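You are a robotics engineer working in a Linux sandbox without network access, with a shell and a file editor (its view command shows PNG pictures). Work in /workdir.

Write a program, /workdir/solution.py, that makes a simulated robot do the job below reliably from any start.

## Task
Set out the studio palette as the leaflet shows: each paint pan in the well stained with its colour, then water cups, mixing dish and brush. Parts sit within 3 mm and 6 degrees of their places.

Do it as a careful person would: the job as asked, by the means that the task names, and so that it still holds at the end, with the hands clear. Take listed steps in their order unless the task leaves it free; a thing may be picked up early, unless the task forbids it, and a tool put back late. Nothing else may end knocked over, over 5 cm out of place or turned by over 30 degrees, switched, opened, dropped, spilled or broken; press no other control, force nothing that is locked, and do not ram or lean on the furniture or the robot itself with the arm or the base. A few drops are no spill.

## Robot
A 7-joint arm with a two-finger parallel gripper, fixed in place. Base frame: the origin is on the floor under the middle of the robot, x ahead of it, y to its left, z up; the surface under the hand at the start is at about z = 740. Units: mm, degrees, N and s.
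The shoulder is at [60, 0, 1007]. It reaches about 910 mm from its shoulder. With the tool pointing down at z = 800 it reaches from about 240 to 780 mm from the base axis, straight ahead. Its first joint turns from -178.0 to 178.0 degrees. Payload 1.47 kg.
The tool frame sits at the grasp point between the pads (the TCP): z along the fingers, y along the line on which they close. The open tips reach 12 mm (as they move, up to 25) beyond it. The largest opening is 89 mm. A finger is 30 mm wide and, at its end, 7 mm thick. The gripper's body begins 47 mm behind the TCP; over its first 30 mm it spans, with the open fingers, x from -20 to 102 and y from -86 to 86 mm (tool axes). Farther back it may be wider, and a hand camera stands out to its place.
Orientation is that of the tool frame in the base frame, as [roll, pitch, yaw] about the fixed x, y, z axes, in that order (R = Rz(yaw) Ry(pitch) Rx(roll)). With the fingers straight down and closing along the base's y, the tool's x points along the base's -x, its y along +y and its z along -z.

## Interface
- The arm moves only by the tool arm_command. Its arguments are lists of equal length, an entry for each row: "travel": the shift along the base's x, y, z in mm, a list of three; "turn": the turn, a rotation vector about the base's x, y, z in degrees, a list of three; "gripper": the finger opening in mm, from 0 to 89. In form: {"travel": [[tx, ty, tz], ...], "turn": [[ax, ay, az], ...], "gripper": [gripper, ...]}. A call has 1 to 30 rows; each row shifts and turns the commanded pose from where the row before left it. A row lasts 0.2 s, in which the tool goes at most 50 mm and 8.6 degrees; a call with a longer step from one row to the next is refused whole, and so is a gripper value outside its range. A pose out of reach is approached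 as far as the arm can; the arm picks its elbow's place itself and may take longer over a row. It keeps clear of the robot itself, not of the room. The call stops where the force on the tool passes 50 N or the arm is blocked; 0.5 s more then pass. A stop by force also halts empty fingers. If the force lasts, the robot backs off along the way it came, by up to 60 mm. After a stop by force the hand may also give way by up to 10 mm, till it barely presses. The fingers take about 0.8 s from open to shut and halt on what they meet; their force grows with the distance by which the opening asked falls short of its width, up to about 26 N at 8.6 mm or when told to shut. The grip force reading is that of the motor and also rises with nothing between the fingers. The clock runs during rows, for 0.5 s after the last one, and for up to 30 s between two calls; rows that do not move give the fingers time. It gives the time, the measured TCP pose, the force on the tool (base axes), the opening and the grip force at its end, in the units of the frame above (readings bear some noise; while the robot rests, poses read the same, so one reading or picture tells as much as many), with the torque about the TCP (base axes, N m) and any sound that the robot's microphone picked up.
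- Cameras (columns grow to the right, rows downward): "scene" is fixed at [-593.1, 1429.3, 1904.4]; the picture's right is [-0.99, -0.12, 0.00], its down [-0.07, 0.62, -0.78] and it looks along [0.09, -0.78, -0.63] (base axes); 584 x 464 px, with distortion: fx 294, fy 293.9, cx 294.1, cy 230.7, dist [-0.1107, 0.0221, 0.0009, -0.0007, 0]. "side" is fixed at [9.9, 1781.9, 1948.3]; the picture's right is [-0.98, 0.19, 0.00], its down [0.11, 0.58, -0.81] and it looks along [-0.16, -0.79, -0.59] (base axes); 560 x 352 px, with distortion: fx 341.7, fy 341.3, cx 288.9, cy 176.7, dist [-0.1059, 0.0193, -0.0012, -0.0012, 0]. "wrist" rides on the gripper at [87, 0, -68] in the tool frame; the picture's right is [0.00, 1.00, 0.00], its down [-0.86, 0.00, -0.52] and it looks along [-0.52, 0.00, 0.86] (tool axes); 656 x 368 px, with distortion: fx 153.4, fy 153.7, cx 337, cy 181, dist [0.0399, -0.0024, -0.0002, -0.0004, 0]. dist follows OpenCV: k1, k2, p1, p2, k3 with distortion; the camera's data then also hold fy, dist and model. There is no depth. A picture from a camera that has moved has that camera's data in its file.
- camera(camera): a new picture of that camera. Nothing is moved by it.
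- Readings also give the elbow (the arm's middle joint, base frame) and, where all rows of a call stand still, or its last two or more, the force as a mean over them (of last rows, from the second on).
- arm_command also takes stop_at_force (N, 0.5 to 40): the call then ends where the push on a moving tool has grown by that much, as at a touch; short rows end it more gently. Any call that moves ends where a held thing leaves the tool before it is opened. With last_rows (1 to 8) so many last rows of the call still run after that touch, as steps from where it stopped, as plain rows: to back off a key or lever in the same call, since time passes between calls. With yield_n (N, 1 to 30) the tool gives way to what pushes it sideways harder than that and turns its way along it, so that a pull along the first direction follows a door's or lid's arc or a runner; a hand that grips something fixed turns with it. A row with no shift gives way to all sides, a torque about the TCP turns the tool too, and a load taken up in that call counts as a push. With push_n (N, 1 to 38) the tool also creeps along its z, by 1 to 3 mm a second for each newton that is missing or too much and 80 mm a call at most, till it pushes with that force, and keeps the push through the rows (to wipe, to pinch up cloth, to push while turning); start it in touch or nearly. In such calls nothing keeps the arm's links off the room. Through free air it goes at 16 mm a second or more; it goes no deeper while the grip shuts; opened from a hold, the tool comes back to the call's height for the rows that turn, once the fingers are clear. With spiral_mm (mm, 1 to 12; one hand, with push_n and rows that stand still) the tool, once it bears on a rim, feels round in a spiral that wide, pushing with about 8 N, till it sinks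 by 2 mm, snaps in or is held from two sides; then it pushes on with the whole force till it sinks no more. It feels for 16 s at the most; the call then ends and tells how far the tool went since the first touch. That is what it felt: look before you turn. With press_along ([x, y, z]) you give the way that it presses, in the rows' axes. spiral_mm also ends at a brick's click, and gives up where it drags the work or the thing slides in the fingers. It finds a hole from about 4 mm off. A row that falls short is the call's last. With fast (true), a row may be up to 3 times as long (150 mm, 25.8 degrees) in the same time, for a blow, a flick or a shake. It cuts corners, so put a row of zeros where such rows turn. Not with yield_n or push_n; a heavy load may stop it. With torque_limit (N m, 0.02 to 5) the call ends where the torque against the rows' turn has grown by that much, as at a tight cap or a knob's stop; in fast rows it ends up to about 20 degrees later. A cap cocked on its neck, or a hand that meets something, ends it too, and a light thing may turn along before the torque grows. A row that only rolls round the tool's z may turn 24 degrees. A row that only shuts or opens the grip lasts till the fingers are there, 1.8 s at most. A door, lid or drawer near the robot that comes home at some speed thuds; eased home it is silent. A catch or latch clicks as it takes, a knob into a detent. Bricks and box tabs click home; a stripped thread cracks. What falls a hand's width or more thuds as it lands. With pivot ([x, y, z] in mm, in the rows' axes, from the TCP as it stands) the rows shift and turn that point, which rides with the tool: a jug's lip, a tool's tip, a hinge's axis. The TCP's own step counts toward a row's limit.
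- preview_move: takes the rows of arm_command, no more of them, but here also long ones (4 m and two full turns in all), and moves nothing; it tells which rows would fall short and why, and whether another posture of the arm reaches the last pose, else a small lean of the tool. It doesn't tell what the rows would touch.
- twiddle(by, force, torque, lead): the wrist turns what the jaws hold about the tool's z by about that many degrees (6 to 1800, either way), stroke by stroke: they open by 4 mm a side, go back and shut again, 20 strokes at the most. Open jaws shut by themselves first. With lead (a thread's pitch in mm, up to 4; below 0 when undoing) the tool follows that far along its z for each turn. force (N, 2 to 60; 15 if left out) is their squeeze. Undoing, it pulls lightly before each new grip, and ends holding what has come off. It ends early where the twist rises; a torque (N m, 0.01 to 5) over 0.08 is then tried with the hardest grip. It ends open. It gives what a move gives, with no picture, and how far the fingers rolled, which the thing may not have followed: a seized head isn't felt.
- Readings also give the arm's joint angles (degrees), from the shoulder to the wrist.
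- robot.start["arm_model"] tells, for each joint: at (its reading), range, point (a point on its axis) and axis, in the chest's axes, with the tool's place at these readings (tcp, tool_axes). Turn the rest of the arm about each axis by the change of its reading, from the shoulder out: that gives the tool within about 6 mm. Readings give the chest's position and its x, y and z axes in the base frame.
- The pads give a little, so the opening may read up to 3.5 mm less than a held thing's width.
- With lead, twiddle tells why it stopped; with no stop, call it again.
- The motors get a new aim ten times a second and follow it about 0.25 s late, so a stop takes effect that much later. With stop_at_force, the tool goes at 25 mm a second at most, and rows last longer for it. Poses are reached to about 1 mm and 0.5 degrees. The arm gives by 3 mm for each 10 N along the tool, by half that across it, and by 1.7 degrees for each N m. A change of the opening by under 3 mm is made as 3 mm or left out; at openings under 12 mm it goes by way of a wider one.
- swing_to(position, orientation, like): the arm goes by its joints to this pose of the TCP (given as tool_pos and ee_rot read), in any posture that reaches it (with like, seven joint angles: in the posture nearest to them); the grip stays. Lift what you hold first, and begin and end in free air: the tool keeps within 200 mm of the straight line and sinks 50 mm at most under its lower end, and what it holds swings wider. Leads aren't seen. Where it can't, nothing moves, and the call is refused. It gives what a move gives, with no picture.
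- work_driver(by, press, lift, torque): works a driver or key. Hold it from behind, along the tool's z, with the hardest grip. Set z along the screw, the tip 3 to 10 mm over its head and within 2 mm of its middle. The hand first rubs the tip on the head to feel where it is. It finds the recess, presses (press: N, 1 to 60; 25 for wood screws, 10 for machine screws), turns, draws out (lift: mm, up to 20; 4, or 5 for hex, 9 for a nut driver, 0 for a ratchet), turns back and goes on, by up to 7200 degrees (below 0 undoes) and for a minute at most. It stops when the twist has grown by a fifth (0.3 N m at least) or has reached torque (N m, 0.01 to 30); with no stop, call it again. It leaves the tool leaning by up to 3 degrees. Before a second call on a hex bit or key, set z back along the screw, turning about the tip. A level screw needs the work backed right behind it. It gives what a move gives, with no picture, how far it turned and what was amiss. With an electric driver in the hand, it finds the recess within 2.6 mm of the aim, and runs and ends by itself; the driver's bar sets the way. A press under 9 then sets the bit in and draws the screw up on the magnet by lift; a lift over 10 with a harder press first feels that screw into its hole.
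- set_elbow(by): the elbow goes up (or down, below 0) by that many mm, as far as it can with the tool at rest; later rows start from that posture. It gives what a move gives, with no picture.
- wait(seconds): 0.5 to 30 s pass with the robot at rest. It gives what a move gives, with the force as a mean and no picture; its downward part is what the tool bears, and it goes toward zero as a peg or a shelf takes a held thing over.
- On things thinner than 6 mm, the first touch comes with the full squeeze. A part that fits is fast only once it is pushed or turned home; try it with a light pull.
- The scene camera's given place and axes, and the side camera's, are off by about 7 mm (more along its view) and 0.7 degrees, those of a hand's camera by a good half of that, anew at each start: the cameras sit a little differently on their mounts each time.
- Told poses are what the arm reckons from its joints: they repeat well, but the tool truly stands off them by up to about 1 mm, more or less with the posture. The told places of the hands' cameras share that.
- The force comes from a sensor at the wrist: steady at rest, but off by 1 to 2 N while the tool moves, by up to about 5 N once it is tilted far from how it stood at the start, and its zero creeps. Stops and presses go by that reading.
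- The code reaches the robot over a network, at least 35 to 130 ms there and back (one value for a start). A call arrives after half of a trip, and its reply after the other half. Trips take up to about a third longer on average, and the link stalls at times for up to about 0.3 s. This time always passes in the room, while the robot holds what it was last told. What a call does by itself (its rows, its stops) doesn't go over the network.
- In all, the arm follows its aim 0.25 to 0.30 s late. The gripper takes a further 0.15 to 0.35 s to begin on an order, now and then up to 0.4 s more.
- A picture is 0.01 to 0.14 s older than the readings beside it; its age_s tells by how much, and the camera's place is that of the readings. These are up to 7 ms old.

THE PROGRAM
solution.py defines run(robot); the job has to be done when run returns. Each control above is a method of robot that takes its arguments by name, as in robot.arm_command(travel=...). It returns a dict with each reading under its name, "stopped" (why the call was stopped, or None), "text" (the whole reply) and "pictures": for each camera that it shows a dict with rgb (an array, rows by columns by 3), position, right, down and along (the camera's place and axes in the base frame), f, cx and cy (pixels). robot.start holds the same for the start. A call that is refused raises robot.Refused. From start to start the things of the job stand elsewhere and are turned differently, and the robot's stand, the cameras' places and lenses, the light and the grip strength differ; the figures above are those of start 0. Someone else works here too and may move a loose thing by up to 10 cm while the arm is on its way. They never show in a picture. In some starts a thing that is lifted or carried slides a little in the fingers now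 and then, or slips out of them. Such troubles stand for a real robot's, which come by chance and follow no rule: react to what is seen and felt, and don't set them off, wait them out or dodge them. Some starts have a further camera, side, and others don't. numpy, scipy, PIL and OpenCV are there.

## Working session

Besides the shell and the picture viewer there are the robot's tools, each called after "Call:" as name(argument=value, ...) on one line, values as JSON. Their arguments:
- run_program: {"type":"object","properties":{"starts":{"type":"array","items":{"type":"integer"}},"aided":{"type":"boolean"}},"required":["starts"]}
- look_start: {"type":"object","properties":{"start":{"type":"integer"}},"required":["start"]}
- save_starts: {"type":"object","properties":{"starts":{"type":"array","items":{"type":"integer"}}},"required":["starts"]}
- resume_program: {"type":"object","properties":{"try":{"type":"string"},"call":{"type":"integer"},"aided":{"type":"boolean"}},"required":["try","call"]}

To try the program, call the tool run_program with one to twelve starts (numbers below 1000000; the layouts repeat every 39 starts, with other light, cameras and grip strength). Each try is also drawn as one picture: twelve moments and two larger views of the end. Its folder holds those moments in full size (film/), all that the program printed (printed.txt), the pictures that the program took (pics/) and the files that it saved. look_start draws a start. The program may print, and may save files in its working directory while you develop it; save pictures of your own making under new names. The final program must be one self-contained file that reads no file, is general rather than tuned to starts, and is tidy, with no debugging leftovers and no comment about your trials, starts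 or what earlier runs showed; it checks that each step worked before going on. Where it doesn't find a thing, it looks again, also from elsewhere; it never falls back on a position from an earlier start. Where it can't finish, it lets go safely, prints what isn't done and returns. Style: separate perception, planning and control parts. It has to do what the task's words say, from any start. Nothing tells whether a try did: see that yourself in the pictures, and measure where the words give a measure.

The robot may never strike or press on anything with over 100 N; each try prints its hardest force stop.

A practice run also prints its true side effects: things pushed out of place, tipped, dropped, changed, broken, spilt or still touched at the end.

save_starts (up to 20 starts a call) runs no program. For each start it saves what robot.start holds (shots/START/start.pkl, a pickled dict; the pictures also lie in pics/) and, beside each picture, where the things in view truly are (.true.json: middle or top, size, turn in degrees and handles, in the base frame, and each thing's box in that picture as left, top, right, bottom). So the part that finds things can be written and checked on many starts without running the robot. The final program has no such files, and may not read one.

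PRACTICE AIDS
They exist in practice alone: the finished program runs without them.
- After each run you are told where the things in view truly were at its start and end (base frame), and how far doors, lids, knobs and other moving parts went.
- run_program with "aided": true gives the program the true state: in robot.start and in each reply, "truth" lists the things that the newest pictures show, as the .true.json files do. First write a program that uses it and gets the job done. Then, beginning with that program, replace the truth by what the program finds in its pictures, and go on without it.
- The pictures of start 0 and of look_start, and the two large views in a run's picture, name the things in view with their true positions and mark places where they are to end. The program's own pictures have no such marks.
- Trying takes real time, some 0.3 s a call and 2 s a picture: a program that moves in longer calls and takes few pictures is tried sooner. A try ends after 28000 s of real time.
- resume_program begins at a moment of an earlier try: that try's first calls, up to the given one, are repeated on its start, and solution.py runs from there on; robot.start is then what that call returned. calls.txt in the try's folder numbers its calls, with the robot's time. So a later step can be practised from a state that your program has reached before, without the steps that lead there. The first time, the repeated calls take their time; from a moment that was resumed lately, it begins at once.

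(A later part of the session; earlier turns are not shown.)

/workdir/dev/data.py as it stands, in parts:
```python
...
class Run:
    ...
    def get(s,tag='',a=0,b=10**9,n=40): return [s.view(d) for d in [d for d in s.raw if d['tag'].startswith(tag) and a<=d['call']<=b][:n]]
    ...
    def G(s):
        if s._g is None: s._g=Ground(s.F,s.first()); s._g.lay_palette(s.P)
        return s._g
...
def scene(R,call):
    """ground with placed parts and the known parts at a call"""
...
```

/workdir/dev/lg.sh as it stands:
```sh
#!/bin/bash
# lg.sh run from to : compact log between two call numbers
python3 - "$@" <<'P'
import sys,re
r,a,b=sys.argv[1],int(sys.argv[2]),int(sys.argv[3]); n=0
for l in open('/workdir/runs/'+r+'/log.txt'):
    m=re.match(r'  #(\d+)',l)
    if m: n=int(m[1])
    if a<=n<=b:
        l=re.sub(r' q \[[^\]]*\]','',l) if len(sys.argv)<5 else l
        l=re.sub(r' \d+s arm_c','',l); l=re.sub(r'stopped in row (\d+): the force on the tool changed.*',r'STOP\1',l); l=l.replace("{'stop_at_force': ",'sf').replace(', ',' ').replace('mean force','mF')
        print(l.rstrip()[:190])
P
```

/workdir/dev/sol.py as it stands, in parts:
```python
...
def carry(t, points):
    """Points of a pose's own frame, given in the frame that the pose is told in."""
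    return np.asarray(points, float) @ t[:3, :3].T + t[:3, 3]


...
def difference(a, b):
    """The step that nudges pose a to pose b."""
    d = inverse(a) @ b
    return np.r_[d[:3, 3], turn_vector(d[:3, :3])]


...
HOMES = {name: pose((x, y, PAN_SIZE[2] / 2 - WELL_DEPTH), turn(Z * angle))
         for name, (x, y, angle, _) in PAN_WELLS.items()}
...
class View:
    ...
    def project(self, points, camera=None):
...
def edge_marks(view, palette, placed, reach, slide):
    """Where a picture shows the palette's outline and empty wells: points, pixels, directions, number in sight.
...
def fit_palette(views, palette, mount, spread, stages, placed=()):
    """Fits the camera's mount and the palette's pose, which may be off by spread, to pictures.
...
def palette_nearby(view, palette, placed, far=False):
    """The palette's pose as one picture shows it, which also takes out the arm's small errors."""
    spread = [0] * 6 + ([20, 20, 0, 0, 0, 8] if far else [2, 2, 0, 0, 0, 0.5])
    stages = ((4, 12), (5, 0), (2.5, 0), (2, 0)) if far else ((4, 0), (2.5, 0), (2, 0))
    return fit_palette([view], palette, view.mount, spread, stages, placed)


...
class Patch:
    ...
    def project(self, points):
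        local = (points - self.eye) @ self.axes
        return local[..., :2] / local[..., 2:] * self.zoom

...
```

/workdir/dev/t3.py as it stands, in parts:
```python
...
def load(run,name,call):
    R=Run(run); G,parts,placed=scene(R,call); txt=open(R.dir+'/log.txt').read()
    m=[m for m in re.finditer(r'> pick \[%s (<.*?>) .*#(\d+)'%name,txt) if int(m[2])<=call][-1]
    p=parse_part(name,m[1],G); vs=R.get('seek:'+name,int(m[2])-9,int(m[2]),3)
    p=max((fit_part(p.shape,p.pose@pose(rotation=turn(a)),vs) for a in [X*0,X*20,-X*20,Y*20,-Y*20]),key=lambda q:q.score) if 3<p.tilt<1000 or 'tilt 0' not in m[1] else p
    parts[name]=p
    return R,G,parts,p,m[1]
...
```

View /workdir/view/a.png

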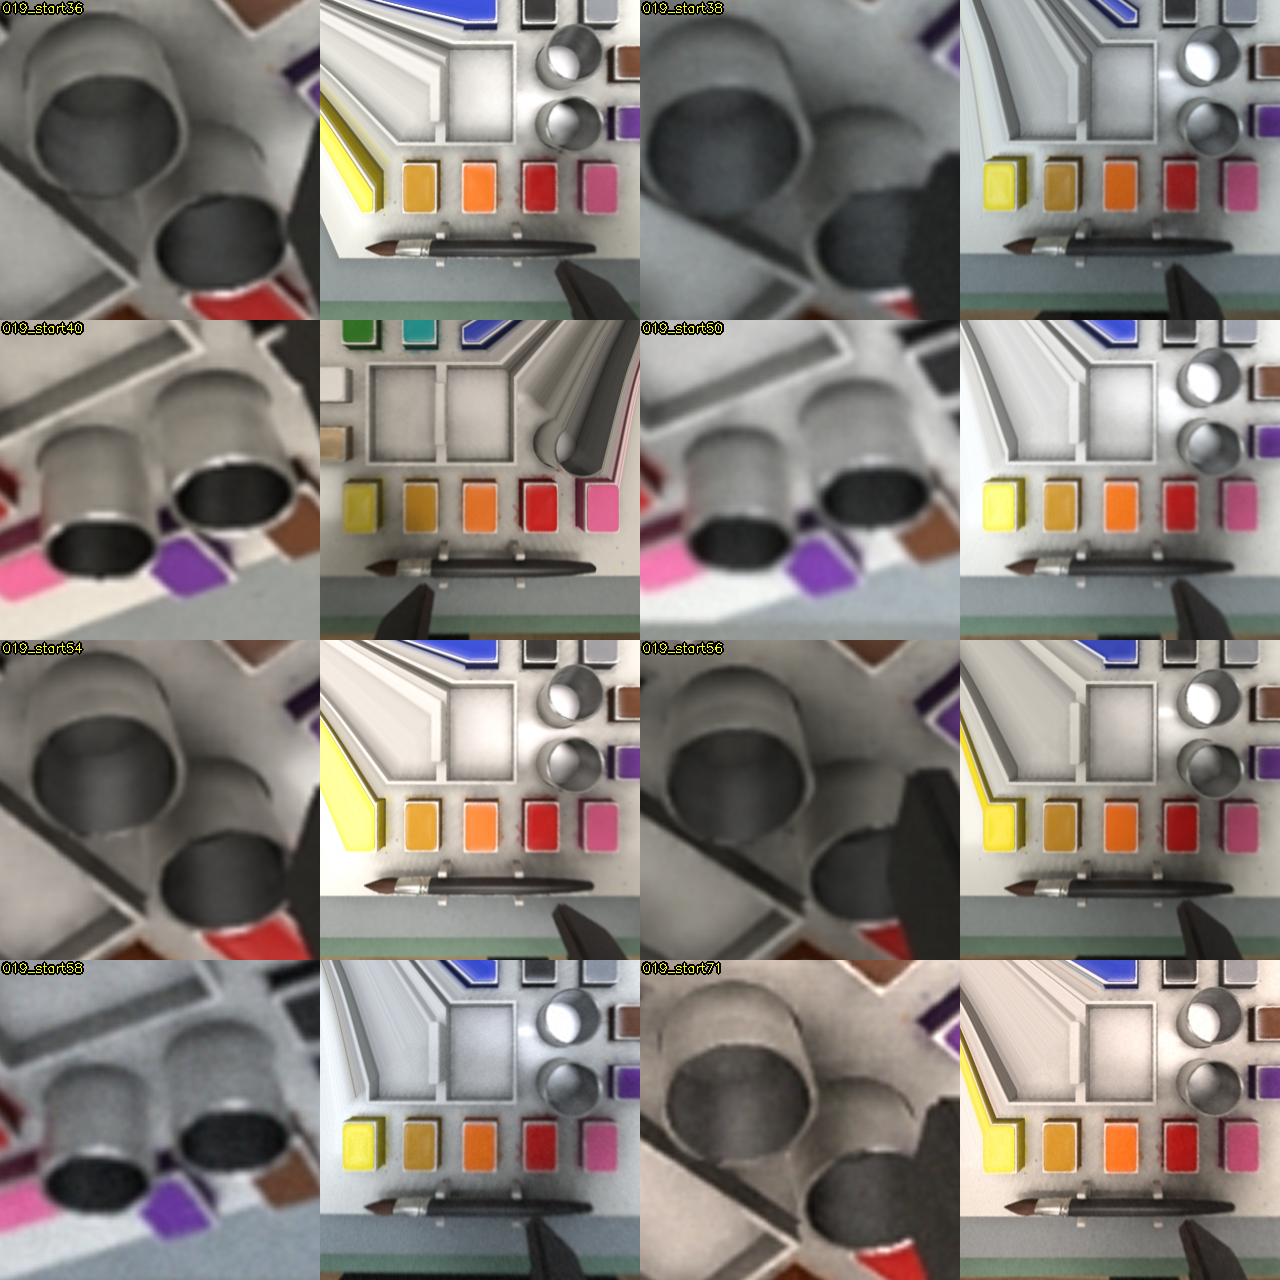

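```bash
cd /workdir/dev; ./lg.sh 019_start58 304 332 | grep -v "off \|lay_palette"; echo ------; ./lg.sh 019_start71 395 408 x| grep -v "off \|palette_nearby\|lay_palette"; grep -n "plan " ../runs/019_start71/log.txt | sed -n '18,40p' | cut -c1-120
```

```text
  #305 14  [311.2 -173.9 813.9] [179.9 0.1 17.2] F [-0.2 0.1 0.1] w 88.8 0.1
  #306 shot 83 seek:white
<<<<< confirmed <pan [200.2 -122.7 -5.0] tilt 0 yaw 94 s0.59> best <pan [200.2 -122.7 -5.0] tilt 0 yaw 94 s0.59>
<<<< look_closely [<pan [200.2 -122.7 -5.0] tilt 0 yaw 94 s0.59> [V V]]
<<< seek [<pan [200.2 -122.7 -5.0] tilt 0 yaw 94 s0.59> [V V]]
<<< is_home False
>>> pick [white <pan [200.2 -122.7 -5.0] tilt 0 yaw 94 s0.59> [V V]] #306 952s
  #308 4  [323.4 -169.9 818.1] [-179.8 0.0 3.8] F [-0.1 0.2 -0.1] w 47.1 0.1
  #309 shot 84 pick:white
>>>> take [<pan [200.3 -122.8 -5.0] tilt 0 yaw 94 s0.61> [0.0 0.0 25.6] 38.00] #309 956s
  #310 1  [322.8 -170.1 812.4] [-179.8 0.0 3.8] F [-0.5 0.4 0.4] w 47.1 0.1
  #311 8 sf4} [323.0 -170.5 784.3] [-179.8 0.0 3.8] F [0.3 0.0 0.4] w 47.1 0.1
  #312 1  [322.9 -170.4 784.3] [-179.8 0.0 3.8] F [0.1 0.1 0.3] w 38.0 20.8 mF: [0.09 0.13 0.36]
  #313 3  [322.6 -170.1 803.6] [-179.8 0.0 3.8] F [-0.1 0.1 -0.1] w 38.0 21.1
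<<<< take None [-0.7 0.0 25.7]
<<< pick <plan 1.0 w38+9 tz[0.0 0.0 -1.0] home>
>>> put_home [white <plan 1.0 w38+9 tz[0.0 0.0 -1.0] home>] #313 964s
  #315 11  [467.3 153.7 804.4] [-179.8 -0.1 0.5] F [-0.4 0.0 0.1] w 38.0 20.6
  #316 shot 85 put_home:white
<<<< look V held [0. 0. 0.] p0.0 | firm 0.06 slid 0.07 [0.1 0.  0.6] p-0.0
<<<< palette_nearby [[444.0 28.4 763.6] 0.58] [ 2.09 -0.29  0.    0.    0.   -0.26]
<<<< palette_nearby [[443.9 28.1 763.6] 0.58] [ 2.37 -0.38  0.    0.    0.   -0.31]
  #317 1  [467.9 150.2 805.1] [-179.8 -0.1 -0.1] F [-0.1 0.5 0.0] w 38.0 21.1
  #318 11 sf4} [468.3 149.8 797.0] [-179.8 -0.1 0.0] F [-0.2 -0.1 0.4] w 38.0 20.7 STOP8
<<<< lower 6.74
  #319 1  [467.9 149.9 805.2] [-179.8 -0.1 0.0] F [-0.5 0.2 0.1] w 38.0 21.0
  #320 shot 86 put_home:white
<<<< look V held [0. 0. 0.] p0.0 | firm 0.06 slid 0.06 [0.1 0.  0.6] p-0.0
<<<< palette_nearby [[444.3 28.3 763.6] 0.58] [ 0.06  0.34  0.    0.    0.   -0.02]
<<<< palette_nearby [[444.3 28.2 763.6] 0.58] [ 0.21  0.36  0.    0.    0.   -0.01]
  #321 1  [468.0 149.9 805.0] [-179.8 -0.1 0.0] F [-0.4 0.2 0.1] w 38.0 21.5
  #322 11 sf4} [468.2 149.4 797.0] [-179.8 -0.1 0.0] F [-0.1 0.1 0.9] w 38.0 20.7 STOP9
<<<< lower 6.74
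  #323 1  [467.8 150.5 805.3] [-179.8 -0.1 0.0] F [-0.2 0.4 -0.2] w 38.0 21.0
  #324 shot 87 put_home:white
<<<< look V held [0. 0. 0.] p0.0 | firm 0.06 slid 0.06 [0.1 0.  0.4] p-0.0
<<<< palette_nearby [[444.1 28.4 763.6] 0.59] [-0.02  0.12  0.    0.    0.    0.02]
<<<< palette_nearby [[444.1 28.3 763.6] 0.58] [0.05 0.12 0.   0.   0.   0.02]
  #325 1  [467.9 150.0 805.5] [-179.8 -0.1 0.0] F [-0.2 0.3 -0.2] w 38.0 20.6
  #326 11 sf4} [468.4 149.7 797.0] [-179.8 -0.1 0.0] F [0.0 0.0 0.6] w 38.0 21.1 STOP9
<<<< lower 6.74
  #327 1 {'push_n': 8 'spiral_mm': 3.5 'press_along': [0.0 0.0 -1.0]} [467.0 152.3 790.0] [180.0 -0.1 0.2] F [-0.5 0.4 1.0] w 38.0 20.5 mF: [-1.19 -0.22 7.05] the tool went since the first t
<<<< jiggle -0.26
  #328 1  [467.1 152.3 789.9] [180.0 -0.1 0.2] F [-0.2 0.3 0.2] w 47.1 0.1 mF: [-0.25 0.29 0.32]
  #329 3  [467.1 152.0 801.9] [180.0 -0.1 0.2] F [-0.2 0.3 0.1] w 47.1 0.0
  #330 1  [467.1 152.2 824.2] [180.0 -0.2 0.2] F [-0.4 0.0 0.2] w 47.1 0.2
<<< put_home None
  #331 shot 88 bring_home:white
<<<< palette_nearby [[443.8 28.3 763.6] 0.56] [ 0.06 -0.24  0.    0.    0.   -0.04]
<<<< palette_nearby [[443.8 28.3 763.6] 0.56] [ 0.14 -0.22  0.    0.    0.   -0.03]
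<<<< sits_right True white [<pan [-121.3 23.2 1.0] tilt 0 yaw 90 s0.29>] [1.5 0.  0.1]
<<< is_home True
<< bring_home True
< set_out None
> set_out [beige] #331 1010s
>> bring_home [beige] #331 1010s
<<< clear_the_way False
>>> seek [beige <pan [-308.8 -67.7 -5.0] tilt 0 yaw 206 s0.37>] #331 1010s
>>>> look_closely [beige <pan [-308.8 -67.7 -5.0] tilt 0 yaw 206 s0.37>] #331 1010s
------
  #395 swing_to REFUSED it found no way there; nothing moved
  #396 1  [499.4 142.4 887.4] [-179.4 -44.8 18.0] F [-0.5 0.6 -0.5] w 38.0 27.9 q [30 -2 -11 136 176 0 -176] mF: [-0.06 0.14 -0.19]
  #397 1  [498.9 143.2 887.2] [-179.7 -44.8 18.3] F [-0.7 1.6 -0.6] w 38.0 27.5 q [29 -2 -11 136 177 0 -177] mF: [-0.08 0.21 -0.22]
  #398 swing_to REFUSED it found no way there; nothing moved
  #399 1  [498.3 144.3 887.3] [-179.5 -44.8 18.3] F [-1.0 2.7 -0.3] w 38.0 28.5 q [30 -2 -11 136 176 0 -176] mF: [-0.08 0.09 -0.08]
  #400 1  [500.4 140.2 887.1] [-179.7 -44.9 17.9] F [0.4 -1.0 -0.5] w 38.0 28.1 q [29 -2 -11 136 177 0 -178] mF: [-0.1 0.32 -0.23]
  #401 swing_to REFUSED it found no way there; nothing moved
  #402 would fall short: row 1 (row 1: joint 5 7 at its end (1 is at the shoulder); short by 10.0 mm and 1.0 degrees; another posture of the arm reaches the last pose)
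  #403 would fall short: row 1 (row 1: joint 5 7 at its end (1 is at the shoulder); short by 10.0 mm and 1.0 degrees; another posture of the arm reaches the last pose)
!!! set_down TROUBLE the place is out of reach
!! bring_home TROUBLE the place is out of reach
>> free_the_hand [gold] #403 1049s
>>> set_down [gold [499.6 142.8 781.0]] #403 1050s
  #404 1  [500.1 140.9 886.9] [-179.6 -44.9 17.9] F [0.6 -0.9 -0.7] w 38.0 28.2 q [29 -2 -11 136 178 0 -178] mF: [-0.3 0.61 -0.33]
  #405 1  [501.1 138.7 887.0] [-179.7 -44.9 17.6] F [0.8 -2.4 -0.4] w 38.0 28.3 q [29 -2 -11 136 178 0 -178] mF: [-0.27 0.63 -0.37]
  #406 swing_to REFUSED it found no way there; nothing moved
  #407 1  [503.3 136.1 887.0] [-179.7 -44.9 17.1] F [2.1 -1.8 -1.1] w 38.0 28.5 q [28 -2 -11 136 178 0 -179] mF: [-0.13 0.62 -0.38]
  #408 1  [492.0 151.5 890.0] [-179.3 -44.9 20.6] F [-5.1 5.6 1.1] w 36.8 28.0 q [34 -3 -12 137 169 -1 -169]
511:>>> put_home [purple <plan 0.7 w26+9 tz[0.0, 0.0, -1.0] home>] #299 844s
555:<<< pick <plan 1.0 w38+9 tz[0.0, 0.0, -1.0] home> 
556:>>> put_home [brown <plan 1.0 w38+9 tz[0.0, 0.0, -1.0] home>] #321 891s
602:<<< pick <plan 0.8 w26+9 tz[0.0, 0.26, -0.97] stage lean 15> 
633:<<< pick <plan 0.5 w26+9 tz[0.0, 0.0, -1.0] home> 
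634:>>> put_home [yellow <plan 0.5 w26+9 tz[0.0, 0.0, -1.0] home>] #365 981s
679:<<< pick <plan 3.8 w38+9 tz[0.97, 0.0, -0.26] stage lean 45> 
780:<<< pick <plan 3.1 w26+9 tz[0.0, 0.5, -0.87] stage lean 30> 
811:<<< pick <plan 0.5 w26+9 tz[0.0, 0.0, -1.0] home> 
812:>>> put_home [gold <plan 0.5 w26+9 tz[0.0, 0.0, -1.0] home>] #484 1179s
855:<<< pick <plan 0.5 w26+9 tz[0.0, 0.0, -1.0] home> 
856:>>> put_home [orange <plan 0.5 w26+9 tz[0.0, 0.0, -1.0] home>] #506 1215s
898:<<< pick <plan 0.5 w26+9 tz[0.0, 0.0, -1.0] home> 
899:>>> put_home [red <plan 0.5 w26+9 tz[0.0, 0.0, -1.0] home>] #528 1254s
942:<<< pick <plan 0.6 w26+9 tz[0.0, 0.0, -1.0] home> 
943:>>> put_home [pink <plan 0.6 w26+9 tz[0.0, 0.0, -1.0] home>] #550 1292s
1018:<<< pick <plan 0.5 w38+9 tz[0.0, 0.0, -1.0] home> 
1019:>>> put_home [first cup <plan 0.5 w38+9 tz[0.0, 0.0, -1.0] home>] #584 1348s
1063:<<< pick <plan 2.0 w38+9 tz[0.0, 0.0, -1.0] home> 
1064:>>> put_home [second cup <plan 2.0 w38+9 tz[0.0, 0.0, -1.0] home>] #606 1390s
1141:<<< pick <plan 0.1 w7+9 tz[0.0, 0.0, -1.0] home> 
1142:>>> put_home [mixing dish <plan 0.1 w7+9 tz[0.0, 0.0, -1.0] home>] #640 1443s
1221:<<< pick <plan 1.3 w11+9 tz[1.0, -0.0, -0.0] home> 
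```

```bash
cd /workdir/dev; ./lg.sh 019_start71 378 396 x| grep -v "off \|palette_nearby\|lay_palette" | cut -c1-170; echo ...; ./lg.sh 019_start71 408 470 x| grep -v "off \|palette_nearby\|lay_palette\|shot" | cut -c1-150
```

```text
  #379 11  [563.9 64.5 818.1] [179.9 -20.0 26.5] F [-0.1 0.2 0.0] w 88.4 0.0 q [-2 13 10 136 20 13 -38]
  #380 shot 90 seek:gold
  #382 11  [588.1 78.4 816.7] [-179.9 8.0 101.6] F [-0.1 0.0 0.0] w 88.4 0.0 q [3 24 9 112 -16 45 -79]
  #383 shot 91 seek:gold
<<<<< confirmed <pan [391.8 -75.6 -11.0] tilt 90 yaw -17 s0.52> best <pan [391.8 -75.6 -11.0] tilt 90 yaw -17 s0.52>
<<<< look_closely [<pan [391.8 -75.6 -11.0] tilt 90 yaw -17 s0.52> [V V V]]
<<< seek [<pan [391.8 -75.6 -11.0] tilt 90 yaw -17 s0.52> [V V V]]
<<< is_home False
>>> pick [gold <pan [391.8 -75.6 -11.0] tilt 90 yaw -17 s0.52> [V V V]] #383 1015s
  #385 25  [595.0 61.9 811.1] [-179.9 15.0 -62.9] F [-0.1 0.0 0.1] w 46.4 0.1 q [12 29 -11 104 23 56 50]
  #386 shot 92 pick:gold
>>>> take [<pan [391.6 -75.4 -10.9] tilt 90 yaw -45 s0.48> [-24.7 0.0 6.6] 38.00] #386 1023s
  #387 1  [594.5 63.8 805.6] [-179.9 14.9 -62.9] F [-0.3 0.0 -0.1] w 46.4 0.1 q [12 30 -11 104 23 55 50]
  #388 8 sf4} [590.9 70.6 777.2] [-180.0 15.0 -62.9] F [-0.1 0.2 -0.1] w 46.4 0.2 q [12 32 -10 106 24 52 49]
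  #389 1  [591.0 70.5 777.7] [-179.9 14.9 -62.9] F [0.0 0.3 0.4] w 38.0 27.6 q [12 32 -10 106 24 52 49] mF: [-0.14 0.22 0.15]
  #390 3  [591.6 70.6 798.1] [-179.9 14.9 -62.9] F [-0.1 0.2 -0.5] w 38.0 28.2 q [12 30 -10 105 24 54 50]
<<<< take None [0.1 0.0 25.0]
<<< pick <plan 3.8 w38+9 tz[0.97 0.0 -0.26] stage lean 45>
>>> set_down [gold [499.3 142.7 781.5]] #390 1030s
  #392 16  [499.1 143.0 811.4] [-179.9 -44.9 18.0] F [0.0 -0.3 -0.4] w 38.0 27.6 q [54 10 -34 140 171 13 -165]
  #393 1  [498.3 143.6 831.8] [-179.9 -44.9 18.0] F [-0.2 0.0 -0.4] w 38.0 28.3 q [55 6 -36 140 172 10 -168]
  #394 2  [500.4 141.1 887.4] [-179.5 -44.8 17.9] F [0.4 -0.5 0.0] w 38.0 27.5 q [32 -2 -14 136 177 -1 -177]
  #395 swing_to REFUSED it found no way there; nothing moved
  #396 1  [499.4 142.4 887.4] [-179.4 -44.8 18.0] F [-0.5 0.6 -0.5] w 38.0 27.9 q [30 -2 -11 136 176 0 -176] mF: [-0.06 0.14 -0.19]
...
  #408 1  [492.0 151.5 890.0] [-179.3 -44.9 20.6] F [-5.1 5.6 1.1] w 36.8 28.0 q [34 -3 -12 137 169 -1 -169]
  #409 swing_to REFUSED it found no way there; nothing moved
  #410 1  [486.6 178.3 889.1] [-179.7 -45.2 24.5] F [3.7 -8.4 -2.2] w 36.8 28.1 q [33 -2 -8 137 168 0 -168] mF: [-2.01 4.28 -0.19] stops so far: 1 sto
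  #411 1  [512.5 115.8 891.6] [-179.5 -46.2 16.2] F [5.2 -8.9 -1.2] w 36.8 27.2 q [23 -2 -7 137 168 1 -168] mF: [0.43 0.34 -0.07] stops so far: 2 stop
  #412 swing_to REFUSED it found no way there; nothing moved
  #413 would fall short: row 1 (row 1: joint 5 7 at its end (1 is at the shoulder); short by 23.0 mm and 1.0 degrees; another posture of the arm reach
  #414 would fall short: row 1 (row 1: joint 5 7 at its end (1 is at the shoulder); short by 23.0 mm and 1.0 degrees; another posture of the arm reach
!!! set_down TROUBLE the place is out of reach
>>> set_down [gold [447.2 172.8 781.0]] #414 1065s
  #415 1  [523.4 91.5 897.4] [-179.1 -47.0 12.3] F [-2.4 34.5 -1.5] w 36.8 27.3 q [19 -2 -6 136 168 1 -168] mF: [0.52 -1.62 0.32] stops so far: 3 stop
  #416 1  [535.2 33.2 901.9] [-179.1 -47.3 4.6] F [1.3 35.5 -0.3] w 36.8 27.8 q [14 -2 -8 135 169 0 -169] mF: [0.45 -2.23 -0.54] stops so far: 4 stopp
  #417 swing_to REFUSED it found no way there; nothing moved
  #418 1  [546.4 4.0 907.9] [-179.8 -47.7 0.4] F [7.1 -32.3 2.8] w 36.8 27.7 q [8 -1 -7 133 178 0 -178] mF: [-1.08 1.47 -0.53] stops so far: 5 stopped
  #419 1  [542.7 33.4 903.3] [-179.3 -47.9 4.1] F [6.8 -26.9 1.4] w 38.0 27.7 q [13 -1 -9 134 178 1 -178] mF: [-0.85 2.51 -1.42] stops so far: 6 stopp
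  #420 swing_to REFUSED it found no way there; nothing moved
  #421 1  [508.8 169.9 900.4] [-179.6 -47.7 21.9] F [-10.0 27.1 -2.1] w 38.0 27.9 q [24 -1 -2 135 169 1 -169] mF: [-0.53 0.12 -0.22] stops so far: 7 s
  #422 1  [526.9 127.2 904.0] [-179.3 -48.3 16.5] F [-2.3 27.3 -2.6] w 36.8 27.9 q [16 -1 1 134 168 2 -168] mF: [-0.5 -0.05 -0.02] stops so far: 8 sto
  #423 swing_to REFUSED it found no way there; nothing moved
  #424 would fall short: row 2 (row 2: joint 5 7 at its end (1 is at the shoulder); short by 40.0 mm and 2.0 degrees; another posture of the arm reach
  #425 would fall short: row 2 (row 2: joint 5 7 at its end (1 is at the shoulder); short by 40.0 mm and 2.0 degrees; another posture of the arm reach
!!! set_down TROUBLE the place is out of reach
>>> set_down [gold [500.1 155.0 781.0]] #425 1082s
  #426 1  [547.6 48.1 913.7] [-179.9 -49.0 5.8] F [5.2 -15.1 3.3] w 36.8 27.7 q [5 -1 1 133 178 0 -178] mF: [0.32 -3.33 -0.13] stops so far: 9 stopped
  #427 1  [541.3 74.9 906.2] [-179.7 -48.6 10.8] F [6.0 -27.2 -2.4] w 36.8 27.9 q [13 -1 -2 134 168 1 -169] mF: [-1.45 4.36 -0.87] stops so far: 10 st
  #428 swing_to REFUSED it found no way there; nothing moved
  #429 1  [540.7 111.7 913.1] [-179.4 -50.1 12.7] F [-6.7 33.9 -3.6] w 38.0 27.8 q [13 -1 1 133 175 2 -174] mF: [-0.26 -0.04 -0.12] stops so far: 11 s
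  #430 1  [550.2 6.9 913.9] [-179.3 -49.5 2.4] F [-0.1 -27.7 -1.4] w 36.8 28.2 q [12 -2 -9 133 169 1 -169] mF: [-0.84 -3.88 -0.5] stops so far: 11
  #431 swing_to REFUSED it found no way there; nothing moved
  #432 1  [556.5 45.5 924.0] [-179.6 -50.6 5.8] F [9.8 -32.6 4.8] w 36.8 28.6 q [10 -2 -4 132 176 1 -176] mF: [0.17 -2.27 0.13] stops so far: 12 stopp
  #433 1  [548.4 105.6 924.1] [178.8 -51.4 13.0] F [-5.9 30.1 -1.8] w 38.0 28.0 q [7 -2 5 132 180 2 -181] mF: [-1.84 4.66 -0.51] stops so far: 13 stop
  #434 swing_to REFUSED it found no way there; nothing moved
  #435 would fall short: row 22 23 24 25 26 27 (row 22: joint 5 7 at its end (1 is at the shoulder); short by 5.0 mm and 12.0 degrees; another posture
  #436 would fall short: row 22 23 24 25 26 27 (row 22: joint 5 7 at its end (1 is at the shoulder); short by 5.0 mm and 12.0 degrees; another posture
!!! set_down TROUBLE the place is out of reach
  #437 30 sf3} [555.9 53.2 784.6] [179.8 -51.2 7.3] F [-0.1 0.2 -0.2] w 38.0 27.5 q [48 22 -39 138 168 27 -157] stops so far: 13
  #438 1  [555.8 53.3 784.5] [179.9 -51.2 7.8] F [-0.3 0.4 0.0] w 46.8 0.0 q [47 21 -38 138 168 27 -157] mF: [-0.19 0.33 -0.11] stops so far: 13
  #439 3  [555.9 53.2 796.1] [179.9 -51.2 7.8] F [-0.3 0.3 -0.1] w 46.8 0.0 q [54 21 -44 138 166 26 -154] stops so far: 13
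  #440 1  [555.8 53.0 818.2] [179.9 -51.2 7.8] F [-0.3 0.3 -0.2] w 46.8 0.0 q [59 18 -50 138 164 22 -153] stops so far: 13
<< free_the_hand None
>> bring_home [gold] #440 1114s
<<< clear_the_way False
>>> seek [gold <pan [397.1 -99.2 -16.0] tilt 0 yaw 52 s0.00>] #440 1114s
>>>> look_closely [gold <pan [397.1 -99.2 -16.0] tilt 0 yaw 52 s0.00>] #440 1114s
  #441 1  [555.5 54.0 835.1] [-179.9 -51.3 7.5] F [0.0 0.5 -0.1] w 88.8 0.0 q [64 15 -55 138 162 20 -152] stops so far: 13
  #442 2  [555.8 54.3 890.1] [-179.9 -51.3 7.5] F [0.0 0.4 0.0] w 88.8 0.0 q [85 6 -76 136 161 9 -156] stops so far: 13
  #443 swing_to REFUSED it found no way there; nothing moved
  #444 1  [555.9 53.7 890.8] [-179.9 -51.3 7.5] F [-0.3 0.2 -0.1] w 88.8 0.0 q [85 6 -76 136 162 9 -156] mF: [-0.13 0.26 -0.05] stops so far: 13
  #445 1  [555.9 53.9 890.8] [-179.9 -51.3 7.5] F [-0.2 0.3 -0.1] w 88.8 0.1 q [85 6 -76 136 162 9 -156] mF: [-0.22 0.3 -0.11] stops so far: 13
  #446 1122s swing 0  [534.5 127.3 882.9] [-180.0 -0.2 64.6] F [-0.2 0.2 -0.4] w 88.8 0.1 q [16 10 -1 120 0 50 -50] stops so far: 13
  #448 3  [576.9 57.6 827.9] [179.9 -0.2 56.1] F [-0.5 0.1 -0.1] w 88.8 0.1 q [11 20 -5 116 2 44 -52] stops so far: 13
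  #451 14  [577.0 53.7 827.9] [-179.8 -0.2 -43.9] F [-0.3 0.2 -0.4] w 88.8 0.0 q [24 21 -19 116 10 44 43] stops so far: 13
<<<<< confirmed None best <pan [395.8 -106.0 -16.0] tilt 0 yaw 55 s0.30>
<<<<< candidates [<pan [392.9 -110.4 -15.8] tilt 2 yaw 56 s0.66>]
  #454 1  [565.9 49.0 827.9] [-179.8 -0.2 -44.2] F [-0.1 0.1 -0.3] w 88.8 0.1 q [24 19 -19 119 9 44 43] stops so far: 13
  #457 14  [566.0 53.0 828.3] [179.9 -0.1 55.7] F [-0.5 0.3 -0.1] w 88.8 0.0 q [9 18 -4 119 2 43 -51] stops so far: 13
<<<<< confirmed <pan [392.5 -110.4 -16.0] tilt 0 yaw 55 s0.67> best <pan [392.5 -110.4 -16.0] tilt 0 yaw 55 s0.67>
<<<< look_closely [<pan [392.5 -110.4 -16.0] tilt 0 yaw 55 s0.67> [V V V V]]
<<< seek [<pan [392.5 -110.4 -16.0] tilt 0 yaw 55 s0.67> [V V V V]]
<<< is_home False
>>> pick [gold <pan [392.5 -110.4 -16.0] tilt 0 yaw 55 s0.67> [V V V V]] #458 1136s
  #460 10  [570.2 21.4 800.0] [-179.9 -29.9 100.3] F [0.0 0.3 -0.2] w 34.8 0.1 q [-15 28 8 110 30 56 -128] stops so far: 13
>>>> take [<pan [392.9 -110.4 -16.0] tilt 0 yaw 55 s0.70> [0.0 -13.2 22.8] 26.00] #461 1140s
  #462 1  [569.9 24.9 794.7] [-179.9 -29.9 100.3] F [0.0 0.2 -0.2] w 34.8 0.0 q [-15 29 8 110 30 55 -128] stops so far: 13
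  #463 8 sf4} [567.2 38.4 770.2] [-179.9 -29.9 100.3] F [-0.3 0.2 0.0] w 34.8 0.0 q [-14 31 9 111 31 51 -129] stops so far: 13
  #464 1  [567.2 38.4 770.1] [-179.9 -29.9 100.8] F [-0.2 0.2 -0.2] w 26.0 27.6 q [-14 31 9 111 31 52 -129] mF: [-0.21 0.29 -0.11] stops so far: 13
  #465 3  [567.4 37.7 789.8] [-179.9 -29.9 100.8] F [-0.2 0.3 -0.5] w 26.0 28.0 q [-14 29 9 111 30 54 -128] stops so far: 13
<<<< take None [-0.3 0.0 25.6]
<<< pick <plan 3.1 w26+9 tz[0.0 0.5 -0.87] stage lean 30>
>>> set_down [gold [504.0 144.2 781.7]] #465 1146s
  #467 15  [504.9 145.1 811.4] [180.0 -29.9 17.9] F [-0.2 0.5 -0.2] w 26.0 27.6 q [14 9 8 152 13 -12 -10] stops so far: 13
  #468 13 sf3} [505.3 144.5 781.6] [180.0 -29.9 17.9] F [-0.1 0.3 0.7] w 26.0 28.0 q [11 16 9 152 11 -18 -10] stops so far: 13 STOP12
  #469 1  [505.3 144.6 781.5] [180.0 -29.8 17.9] F [-0.1 0.1 0.0] w 34.8 0.1 q [11 16 9 152 11 -17 -10] mF: [-0.06 0.17 0.15] stops so far: 13
  #470 3  [499.2 143.0 791.5] [180.0 -29.8 17.9] F [0.0 0.2 -0.2] w 34.8 0.1 q [11 13 9 153 11 -16 -9] stops so far: 13
```

```bash
cd /workdir/dev; grep -h "^  #41[015] " ../runs/019_start71/log.txt | cut -c130-480; for r in ../runs/01[4-9]*; do a=$(grep -c "swing_to REFUSED" $r/log.txt); b=$(grep -c " swing " $r/log.txt); c=$(grep -o "stops so far: [0-9]*" $r/log.txt | tail -1); echo -n "${r##*/}:$a/$b $c; "; done; python3 - <<'E'
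import pickle,glob
d=pickle.load(open(glob.glob('/workdir/shots/*/start.pkl')[0],'rb')); print(); print(d['arm_model']['range'])
E
```

```text
8] mean force: [-2.01, 4.28, -0.19] stops so far: 1 stopped in row 1: the arm was blocked; the commanded pose is now the measured one
8] mean force: [0.43, 0.34, -0.07] stops so far: 2 stopped in row 1: the arm was blocked; the commanded pose is now the measured one
8] mean force: [0.52, -1.62, 0.32] stops so far: 3 stopped in row 1: the arm was blocked; the commanded pose is now the measured one
014_start16:0/1 ; 014_start2:12/3 ; 014_start22:0/0 ; 014_start3:12/2 ; 014_start37:12/1 ; 014_start6:12/2 ; 014_start8:0/2 ; 014_start9:12/4 ; 015_start10:0/2 ; 015_start11:0/1 ; 015_start12:0/1 ; 015_start13:0/1 ; 015_start14:0/4 ; 015_start16:3/2 stops so far: 1; 015_start5:0/4 ; 015_start7:0/2 ; 016_start17:0/2 ; 016_start18:0/1 ; 016_start20:0/0 ; 016_start21:0/1 ; 016_start23:0/2 ; 016_start24:0/0 ; 016_start25:3/2 ; 016_start26:0/2 ; 017_start27:0/2 ; 017_start28:0/1 ; 017_start29:0/2 ; 017_start30:1/4 ; 017_start31:0/2 ; 017_start33:0/2 ; 017_start34:0/2 ; 017_start35:0/2 ; 018_start24:0/0 ; 018_start25:0/1 ; 018_start26:0/0 ; 018_start30:0/1 ; 018_start31:0/1 ; 018_start33:0/1 ; 019_start36:0/2 ; 019_start38:0/0 ; 019_start40:0/2 ; 019_start50:0/0 ; 019_start54:0/1 ; 019_start56:0/4 ; 019_start58:0/2 ; 019_start71:13/2 stops so far: 13; 
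[[-175.0, 175.0], [-116.0, 118.0], [-175.0, 175.0], [-3.0, 181.0], [-175.0, 175.0], [-95.0, 178.0], [-175.0, 175.0]]
```

```bash
cd /workdir/dev; python3 - <<'E'
import glob,re,collections,numpy as np
for r in sorted(glob.glob('../runs/01[4-79]*')):
    tag=''; out=[]; low=collections.Counter()
    for l in open(r+'/log.txt'):
        m=re.match(r'>+ (\w+)',l)
        if m: tag=m[1]
        m=re.match(r'  #(\d+) .* q \[([^\]]*)\]',l)
        if m:
            q=[int(x) for x in m[2].split(',')]
            if abs(q[4])>120: out.append((int(m[1]),tag,q[4],q[5]))
            if q[5]<10: low[tag]+=1
    print(r[8:],len(out),[o for i,o in enumerate(out) if i==0 or o[0]-out[i-1][0]>6][:4],dict(low))
E
```

```text
014_start16 0 [] {'find_palette': 1, 'seek': 7, 'set_down': 5}
014_start2 33 [(151, 'set_down', 162, 28)] {'find_palette': 1, 'set_down': 10}
014_start22 0 [] {'survey': 1, 'set_down': 5}
014_start3 30 [(383, 'set_down', 151, 26)] {'find_palette': 1, 'set_down': 23}
014_start37 32 [(463, 'set_down', 158, 17)] {'find_palette': 1, 'take': 2, 'set_down': 28, 'seek': 1}
014_start6 1 [(19, 'find_palette', 145, 34)] {'set_down': 45, 'seek': 2}
014_start8 3 [(18, 'find_palette', 153, 23)] {'find_palette': 2, 'set_down': 15}
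014_start9 32 [(581, 'set_down', 172, 34)] {'find_palette': 1, 'survey': 1, 'set_down': 13, 'seek': 2, 'put_home': 3}
015_start10 0 [] {'find_palette': 1, 'set_down': 10}
015_start11 0 [] {'find_palette': 1, 'take': 6, 'set_down': 5, 'seek': 2, 'pick': 1}
015_start12 5 [(467, 'set_down', -142, 23)] {'find_palette': 1, 'take': 3, 'set_down': 5}
015_start13 0 [] {'find_palette': 5, 'survey': 2, 'take': 2, 'put_home': 2}
015_start14 0 [] {'survey': 2, 'set_down': 20, 'seek': 3}
015_start16 13 [(578, 'set_down', -173, 13)] {'find_palette': 1, 'set_down': 16, 'seek': 1}
015_start5 3 [(18, 'find_palette', 168, 2)] {'find_palette': 5, 'survey': 1}
015_start7 0 [] {'find_palette': 1, 'survey': 3, 'seek': 2}
016_start17 0 [] {'find_palette': 1, 'survey': 2, 'set_down': 10, 'look_closely': 2}
016_start18 0 [] {'find_palette': 1, 'survey': 1, 'set_down': 5, 'take': 2, 'put_home': 2}
016_start20 0 [] {'find_palette': 1, 'survey': 1, 'set_down': 5, 'put_home': 2}
016_start21 0 [] {'find_palette': 1}
016_start23 5 [(18, 'find_palette', 175, 20), (191, 'take', -129, 10)] {'find_palette': 2, 'pick': 1, 'take': 2, 'set_down': 5, 'put_home': 2}
016_start24 0 [] {'find_palette': 1, 'take': 4, 'set_down': 5}
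016_start25 12 [(413, 'set_down', 172, 14)] {'find_palette': 1, 'survey': 1}
016_start26 0 [] {'survey': 2}
017_start27 3 [(18, 'find_palette', 174, 18)] {'find_palette': 2}
017_start28 0 [] {'find_palette': 1, 'set_down': 10}
017_start29 10 [(18, 'find_palette', 150, 31), (133, 'set_down', -156, 15)] {'look_closely': 1, 'set_down': 5, 'put_home': 2}
017_start30 0 [] {'find_palette': 5, 'survey': 1, 'put_home': 2}
017_start31 0 [] {'find_palette': 1, 'set_down': 5, 'take': 2, 'put_home': 2}
017_start33 2 [(18, 'find_palette', 150, 7)] {'find_palette': 2, 'survey': 1, 'set_down': 5, 'put_home': 2}
017_start34 0 [] {'find_palette': 1, 'survey': 1, 'put_home': 2}
017_start35 0 [] {'survey': 2, 'set_down': 2}
019_start36 0 [] {'survey': 4, 'set_down': 10}
019_start38 0 [] {'find_palette': 1, 'survey': 1, 'put_home': 2}
019_start40 10 [(18, 'find_palette', 147, 36), (354, 'set_down', -153, 16)] {'take': 2, 'look_closely': 1, 'put_home': 2}
019_start50 0 [] {'find_palette': 1, 'take': 6, 'set_down': 5, 'pick': 1}
019_start54 13 [(18, 'find_palette', 157, 21), (343, 'set_down', -136, 34), (411, 'set_down', -135, 49)] {'take': 2}
019_start56 10 [(23, 'find_palette', 175, 24), (162, 'set_down', 160, 13)] {'find_palette': 2, 'look_closely': 1, 'put_home': 2}
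019_start58 0 [] {'survey': 2, 'set_down': 10}
019_start71 33 [(392, 'set_down', 171, 13)] {'find_palette': 1, 'set_down': 40, 'take': 3, 'look_closely': 3, 'put_home': 2}
```

```bash
cd /workdir/dev; export OMP_NUM_THREADS=1; grep -h "palette_nearby" ../runs/019_start58/log.txt | sed 's/.*\] \([01]\.[0-9]*\)\] \[/\1 /; s/  */ /g' | cut -d' ' -f1-4 | tr '\n' ';' | cut -c1-1500; cat > v3.py <<'E'
from data import *
import sys
R=Run(sys.argv[1]); c=int(sys.argv[2]); G,parts,placed=scene(R,c-1); v=R.get('',c,c)[0]
P,sh=palette_nearby(v,G.palette,placed); print(sh,difference(G.palette,P).round(2),R.mount.error.round(2))
s=2; im=cv2.resize(v.rgb[:,:,::-1],None,fx=s,fy=s,interpolation=cv2.INTER_CUBIC)
pts,pix,ac,n=edge_marks(v,P,placed,2,0); mis=((v.project(carry(P,pts))-pix)*ac).sum(1)
for u,m in zip(v.project(carry(P,pts)),mis): cv2.circle(im,tuple(((u+.5)*s-.5).round().astype(int).tolist()),1,(0,255,0) if abs(m)<1 else (0,0,255),-1)
print(n,len(pts)); cv2.imwrite('/workdir/view/a.png',im)
E
python3 v3.py 019_start58 316
```

```text
0.95 0.23 0.5 0.;0.97 0.48 0.05 0.;0.89 0.13 0.04 0.;0.91 0.49 0.19 0.;0.79 0.45 0.12 0.;0.87 0.67 0.21 0.;0.92 -0.04 -0.19 0.;0.92 0.36 -0.11 0.;0.90 -0.13 0.42 0.;0.92 0.35 0.06 0.;0.58 2.09 -0.29 0.;0.58 2.37 -0.38 0.;0.58 0.06 0.34 0.;0.58 0.21 0.36 0.;0.59 -0.02 0.12 0.;0.58 0.05 0.12 0.;0.56 0.06 -0.24 0.;0.56 0.14 -0.22 0.;0.66 -0.32 0.16 0.;0.70 -0.25 0.52 0.;0.91 -2.5 0.25 0.;0.92 0.36 -0.42 0.;0.70 0.5 -0.49 0.;0.72 0.08 -0.32 0.;0.80 0.89 0.16 0.;0.80 0.34 -0.24 0.;0.85 0.71 -0.08 0.;0.84 0.79 -0.1 0.;0.72 0.26 0.42 0.;0.77 0.29 0.39 0.;0.80 0.6 -0.09 0.;0.82 0.44 -0.23 0.;0.74 0.09 -0.1 0.;0.78 -0.06 -0.18 0.;0.78 0.61 0.15 0.;0.72 0.73 -0.04 0.;0.77 0.6 -0.49 0.;0.81 0.02 0.17 0.;0.78 0.61 0.15 0.;0.72 0.73 -0.04 0.;0.77 0.6 -0.49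 0.;0.81 0.02 0.17 0.;0.82 0.71 0.23 0.;0.80 0.87 0.02 0.;0.77 0.51 0.14 0.;0.80 1.6 0.03 0.;0.72 -0.23 0.02 0.;0.68 -0.16 -0.43 0.;0.72 -0.96 -0.28 0.;0.80 -0.25 -0.26 0.;0.72 -0.23 0.02 0.;0.68 -0.16 -0.43 0.;0.72 -0.96 -0.28 0.;0.80 -0.25 -0.26 0.;0.69 0.02 -0.05 0.;0.69 -0.06 -0.38 0.;0.68 -0.28 -0.36 0.;0.72 -0.06 0.04 0.;0.79 -0.65 -0.54 0.;0.79 -0.32 0.19 0.;0.68 -0.28 -0.36 0.;0.72 -0.06 0.04 0.;0.79 -0.65 -0.54 0.;0.79 -0.32 0.19 0.;0.57 -0.54 0.26 0.;0.58 0.64 1.73 0.;0.76 -0.22 1.01 0.;0.71 0.18 -1.23 0.;0.68 -0.08 0.04 0.;0.78 -0.64 -0.42 0.;0.80 -0.56 0.27 0.;0.70 -0.01 -0.03 0.;0.68 -0.08 0.04 0.;0.78 -0.64 -0.42 0.;0.80 -0.56 0.27 0.;
0.551980198019802 [ 2.12 -0.31  0.    0.    0.   -0.27] [-2.18 -3.65 -0.35 -0.09  0.49  0.32]
294 227
```

View /workdir/view/a.png

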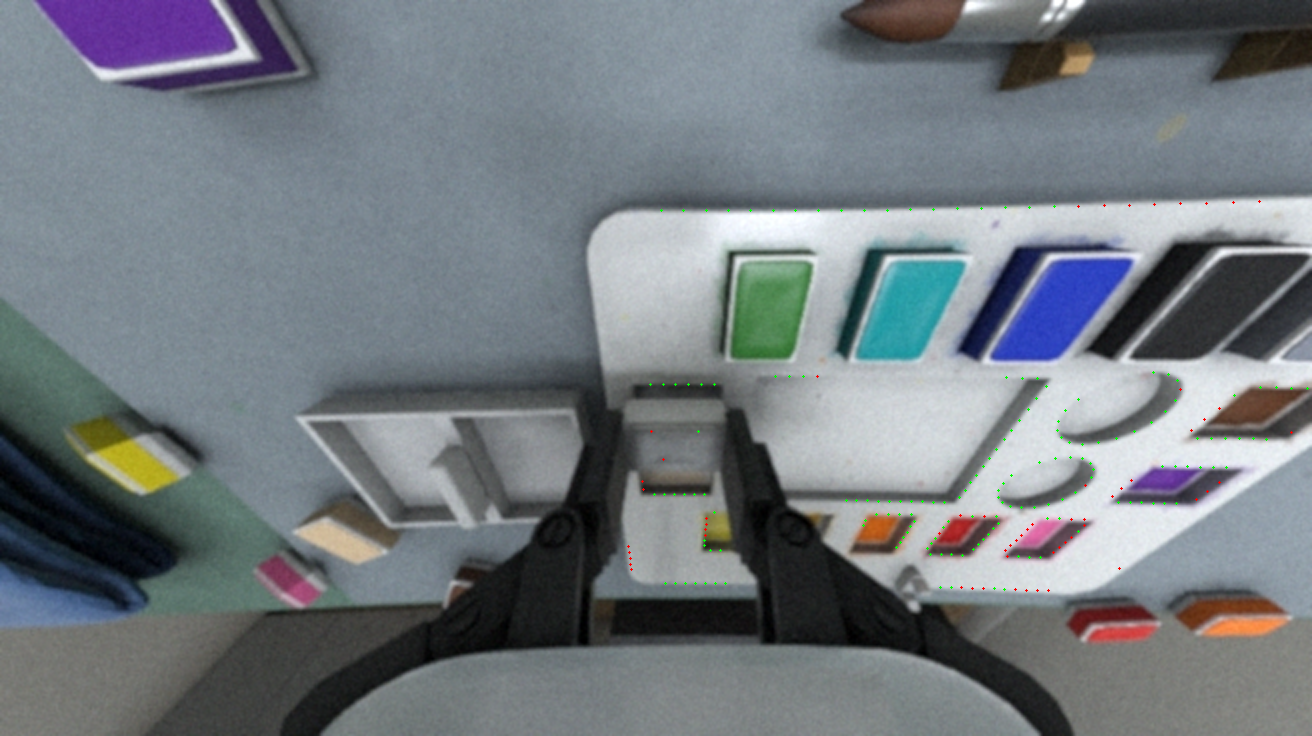

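```bash
cd /workdir/dev; export OMP_NUM_THREADS=1; cat > t42.py <<'E'
from data import *
import sys
R=Run('019_start58'); c=316; G,parts,placed=scene(R,c-1); v=R.get('',c,c)[0]; H=HOMES['white']
def tr(sp,st):
    P,sh=fit_palette([v],G.palette,v.mount,[0]*6+sp,st,placed); print(sp,st[0],round(sh,2),difference(G.palette,P).round(2),difference(G.palette@H,P@H)[:3].round(2))
for sp in ([2,2,0,0,0,.5],[2,2,1,0,0,.5],[2,2,.7,.3,.3,.5],[2,2,2,1,1,.5]):
    for st in (((4, 0), (2.5, 0), (2, 0)),((6,0),(4, 0), (2.5, 0), (2, 0))): tr(sp,st)
E
python3 t42.py; ./lg.sh 019_start58 0 34 | grep -v "off \|shot" | cut -c1-130 | tail -22
```

```text
[2, 2, 0, 0, 0, 0.5] (4, 0) 0.55 [ 2.12 -0.31  0.    0.    0.   -0.27] [ 0.27 -2.23  0.  ]
[2, 2, 0, 0, 0, 0.5] (6, 0) 0.55 [ 2.26 -0.33  0.    0.    0.   -0.28] [ 0.27 -2.37  0.  ]
[2, 2, 1, 0, 0, 0.5] (4, 0) 0.78 [ 0.42  0.4   1.37  0.    0.   -0.04] [ 0.49 -0.44  1.37]
[2, 2, 1, 0, 0, 0.5] (6, 0) 0.78 [ 0.43  0.4   1.37  0.    0.   -0.04] [ 0.49 -0.44  1.37]
[2, 2, 0.7, 0.3, 0.3, 0.5] (4, 0) 0.81 [ 0.31  0.35  1.03 -0.02 -0.36  0.06] [ 0.22 -0.29  0.25]
[2, 2, 0.7, 0.3, 0.3, 0.5] (6, 0) 0.81 [ 0.3   0.36  1.04  0.01 -0.37  0.06] [ 0.22 -0.27  0.26]
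[2, 2, 2, 1, 1, 0.5] (4, 0) 0.81 [ 0.29  0.37  1.05 -0.01 -0.37  0.06] [ 0.23 -0.26  0.26]
[2, 2, 2, 1, 1, 0.5] (6, 0) 0.82 [ 0.3   0.37  1.07  0.02 -0.37  0.06] [ 0.24 -0.27  0.3 ]
> find_palette [] #0 0s
  #3 25  [432.7 30.2 895.8] [179.9 -19.9 4.8] F [0.1 0.0 0.0] w 88.8 0.1
  #6 9  [425.1 -11.3 849.0] [-179.8 -35.2 64.4] F [0.2 0.0 -0.1] w 88.8 0.1
  #9 9  [443.9 30.1 841.6] [-179.9 0.2 114.3] F [0.0 -0.6 0.0] w 88.8 0.2
  #12 22  [417.4 56.9 853.2] [-179.7 -30.0 -45.6] F [0.5 0.1 -0.3] w 88.8 0.0
  #15 10  [443.6 27.3 833.6] [-180.0 5.3 -105.6] F [0.1 -0.3 -0.1] w 88.8 0.0
  #18 14  [386.1 51.6 822.5] [179.8 -49.8 -20.2] F [0.2 -0.1 -0.1] w 88.8 0.1
  #21 10  [446.6 24.5 824.9] [-179.9 15.1 -55.5] F [-0.1 -0.2 0.4] w 88.8 0.1
  #24 14  [353.8 160.2 797.0] [179.9 0.0 28.6] F [0.1 0.0 0.1] w 0.0 17.2
  #25 13 sf2} [353.5 160.3 788.0] [179.9 0.0 28.4] F [-0.2 -0.4 0.2] w 0.0 16.6 STOP12
  #26 1  [353.6 160.3 788.0] [179.9 0.0 28.4] F [-0.1 -0.3 0.0] w 0.0 17.3 mF: [-0.03 -0.19 -0.03]
  #27 1  [353.4 159.1 828.1] [179.9 -0.1 28.4] F [0.2 -0.2 0.1] w 0.0 17.3
< find_palette [V V V V V V V V] (None array([444.3  30.5 763.6]) array([-2.18 -3.65 -0.35 -0.09  0.49  0.32]))
> survey [[V V V V V V V V]] #27 47s
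  #29 2  [318.1 204.0 858.7] [179.9 -3.0 38.2] F [-0.2 0.0 -0.1] w 88.8 0.0
  #32 4  [299.6 375.3 858.1] [-179.8 -14.9 16.2] F [-0.1 0.0 0.1] w 88.8 0.1
```

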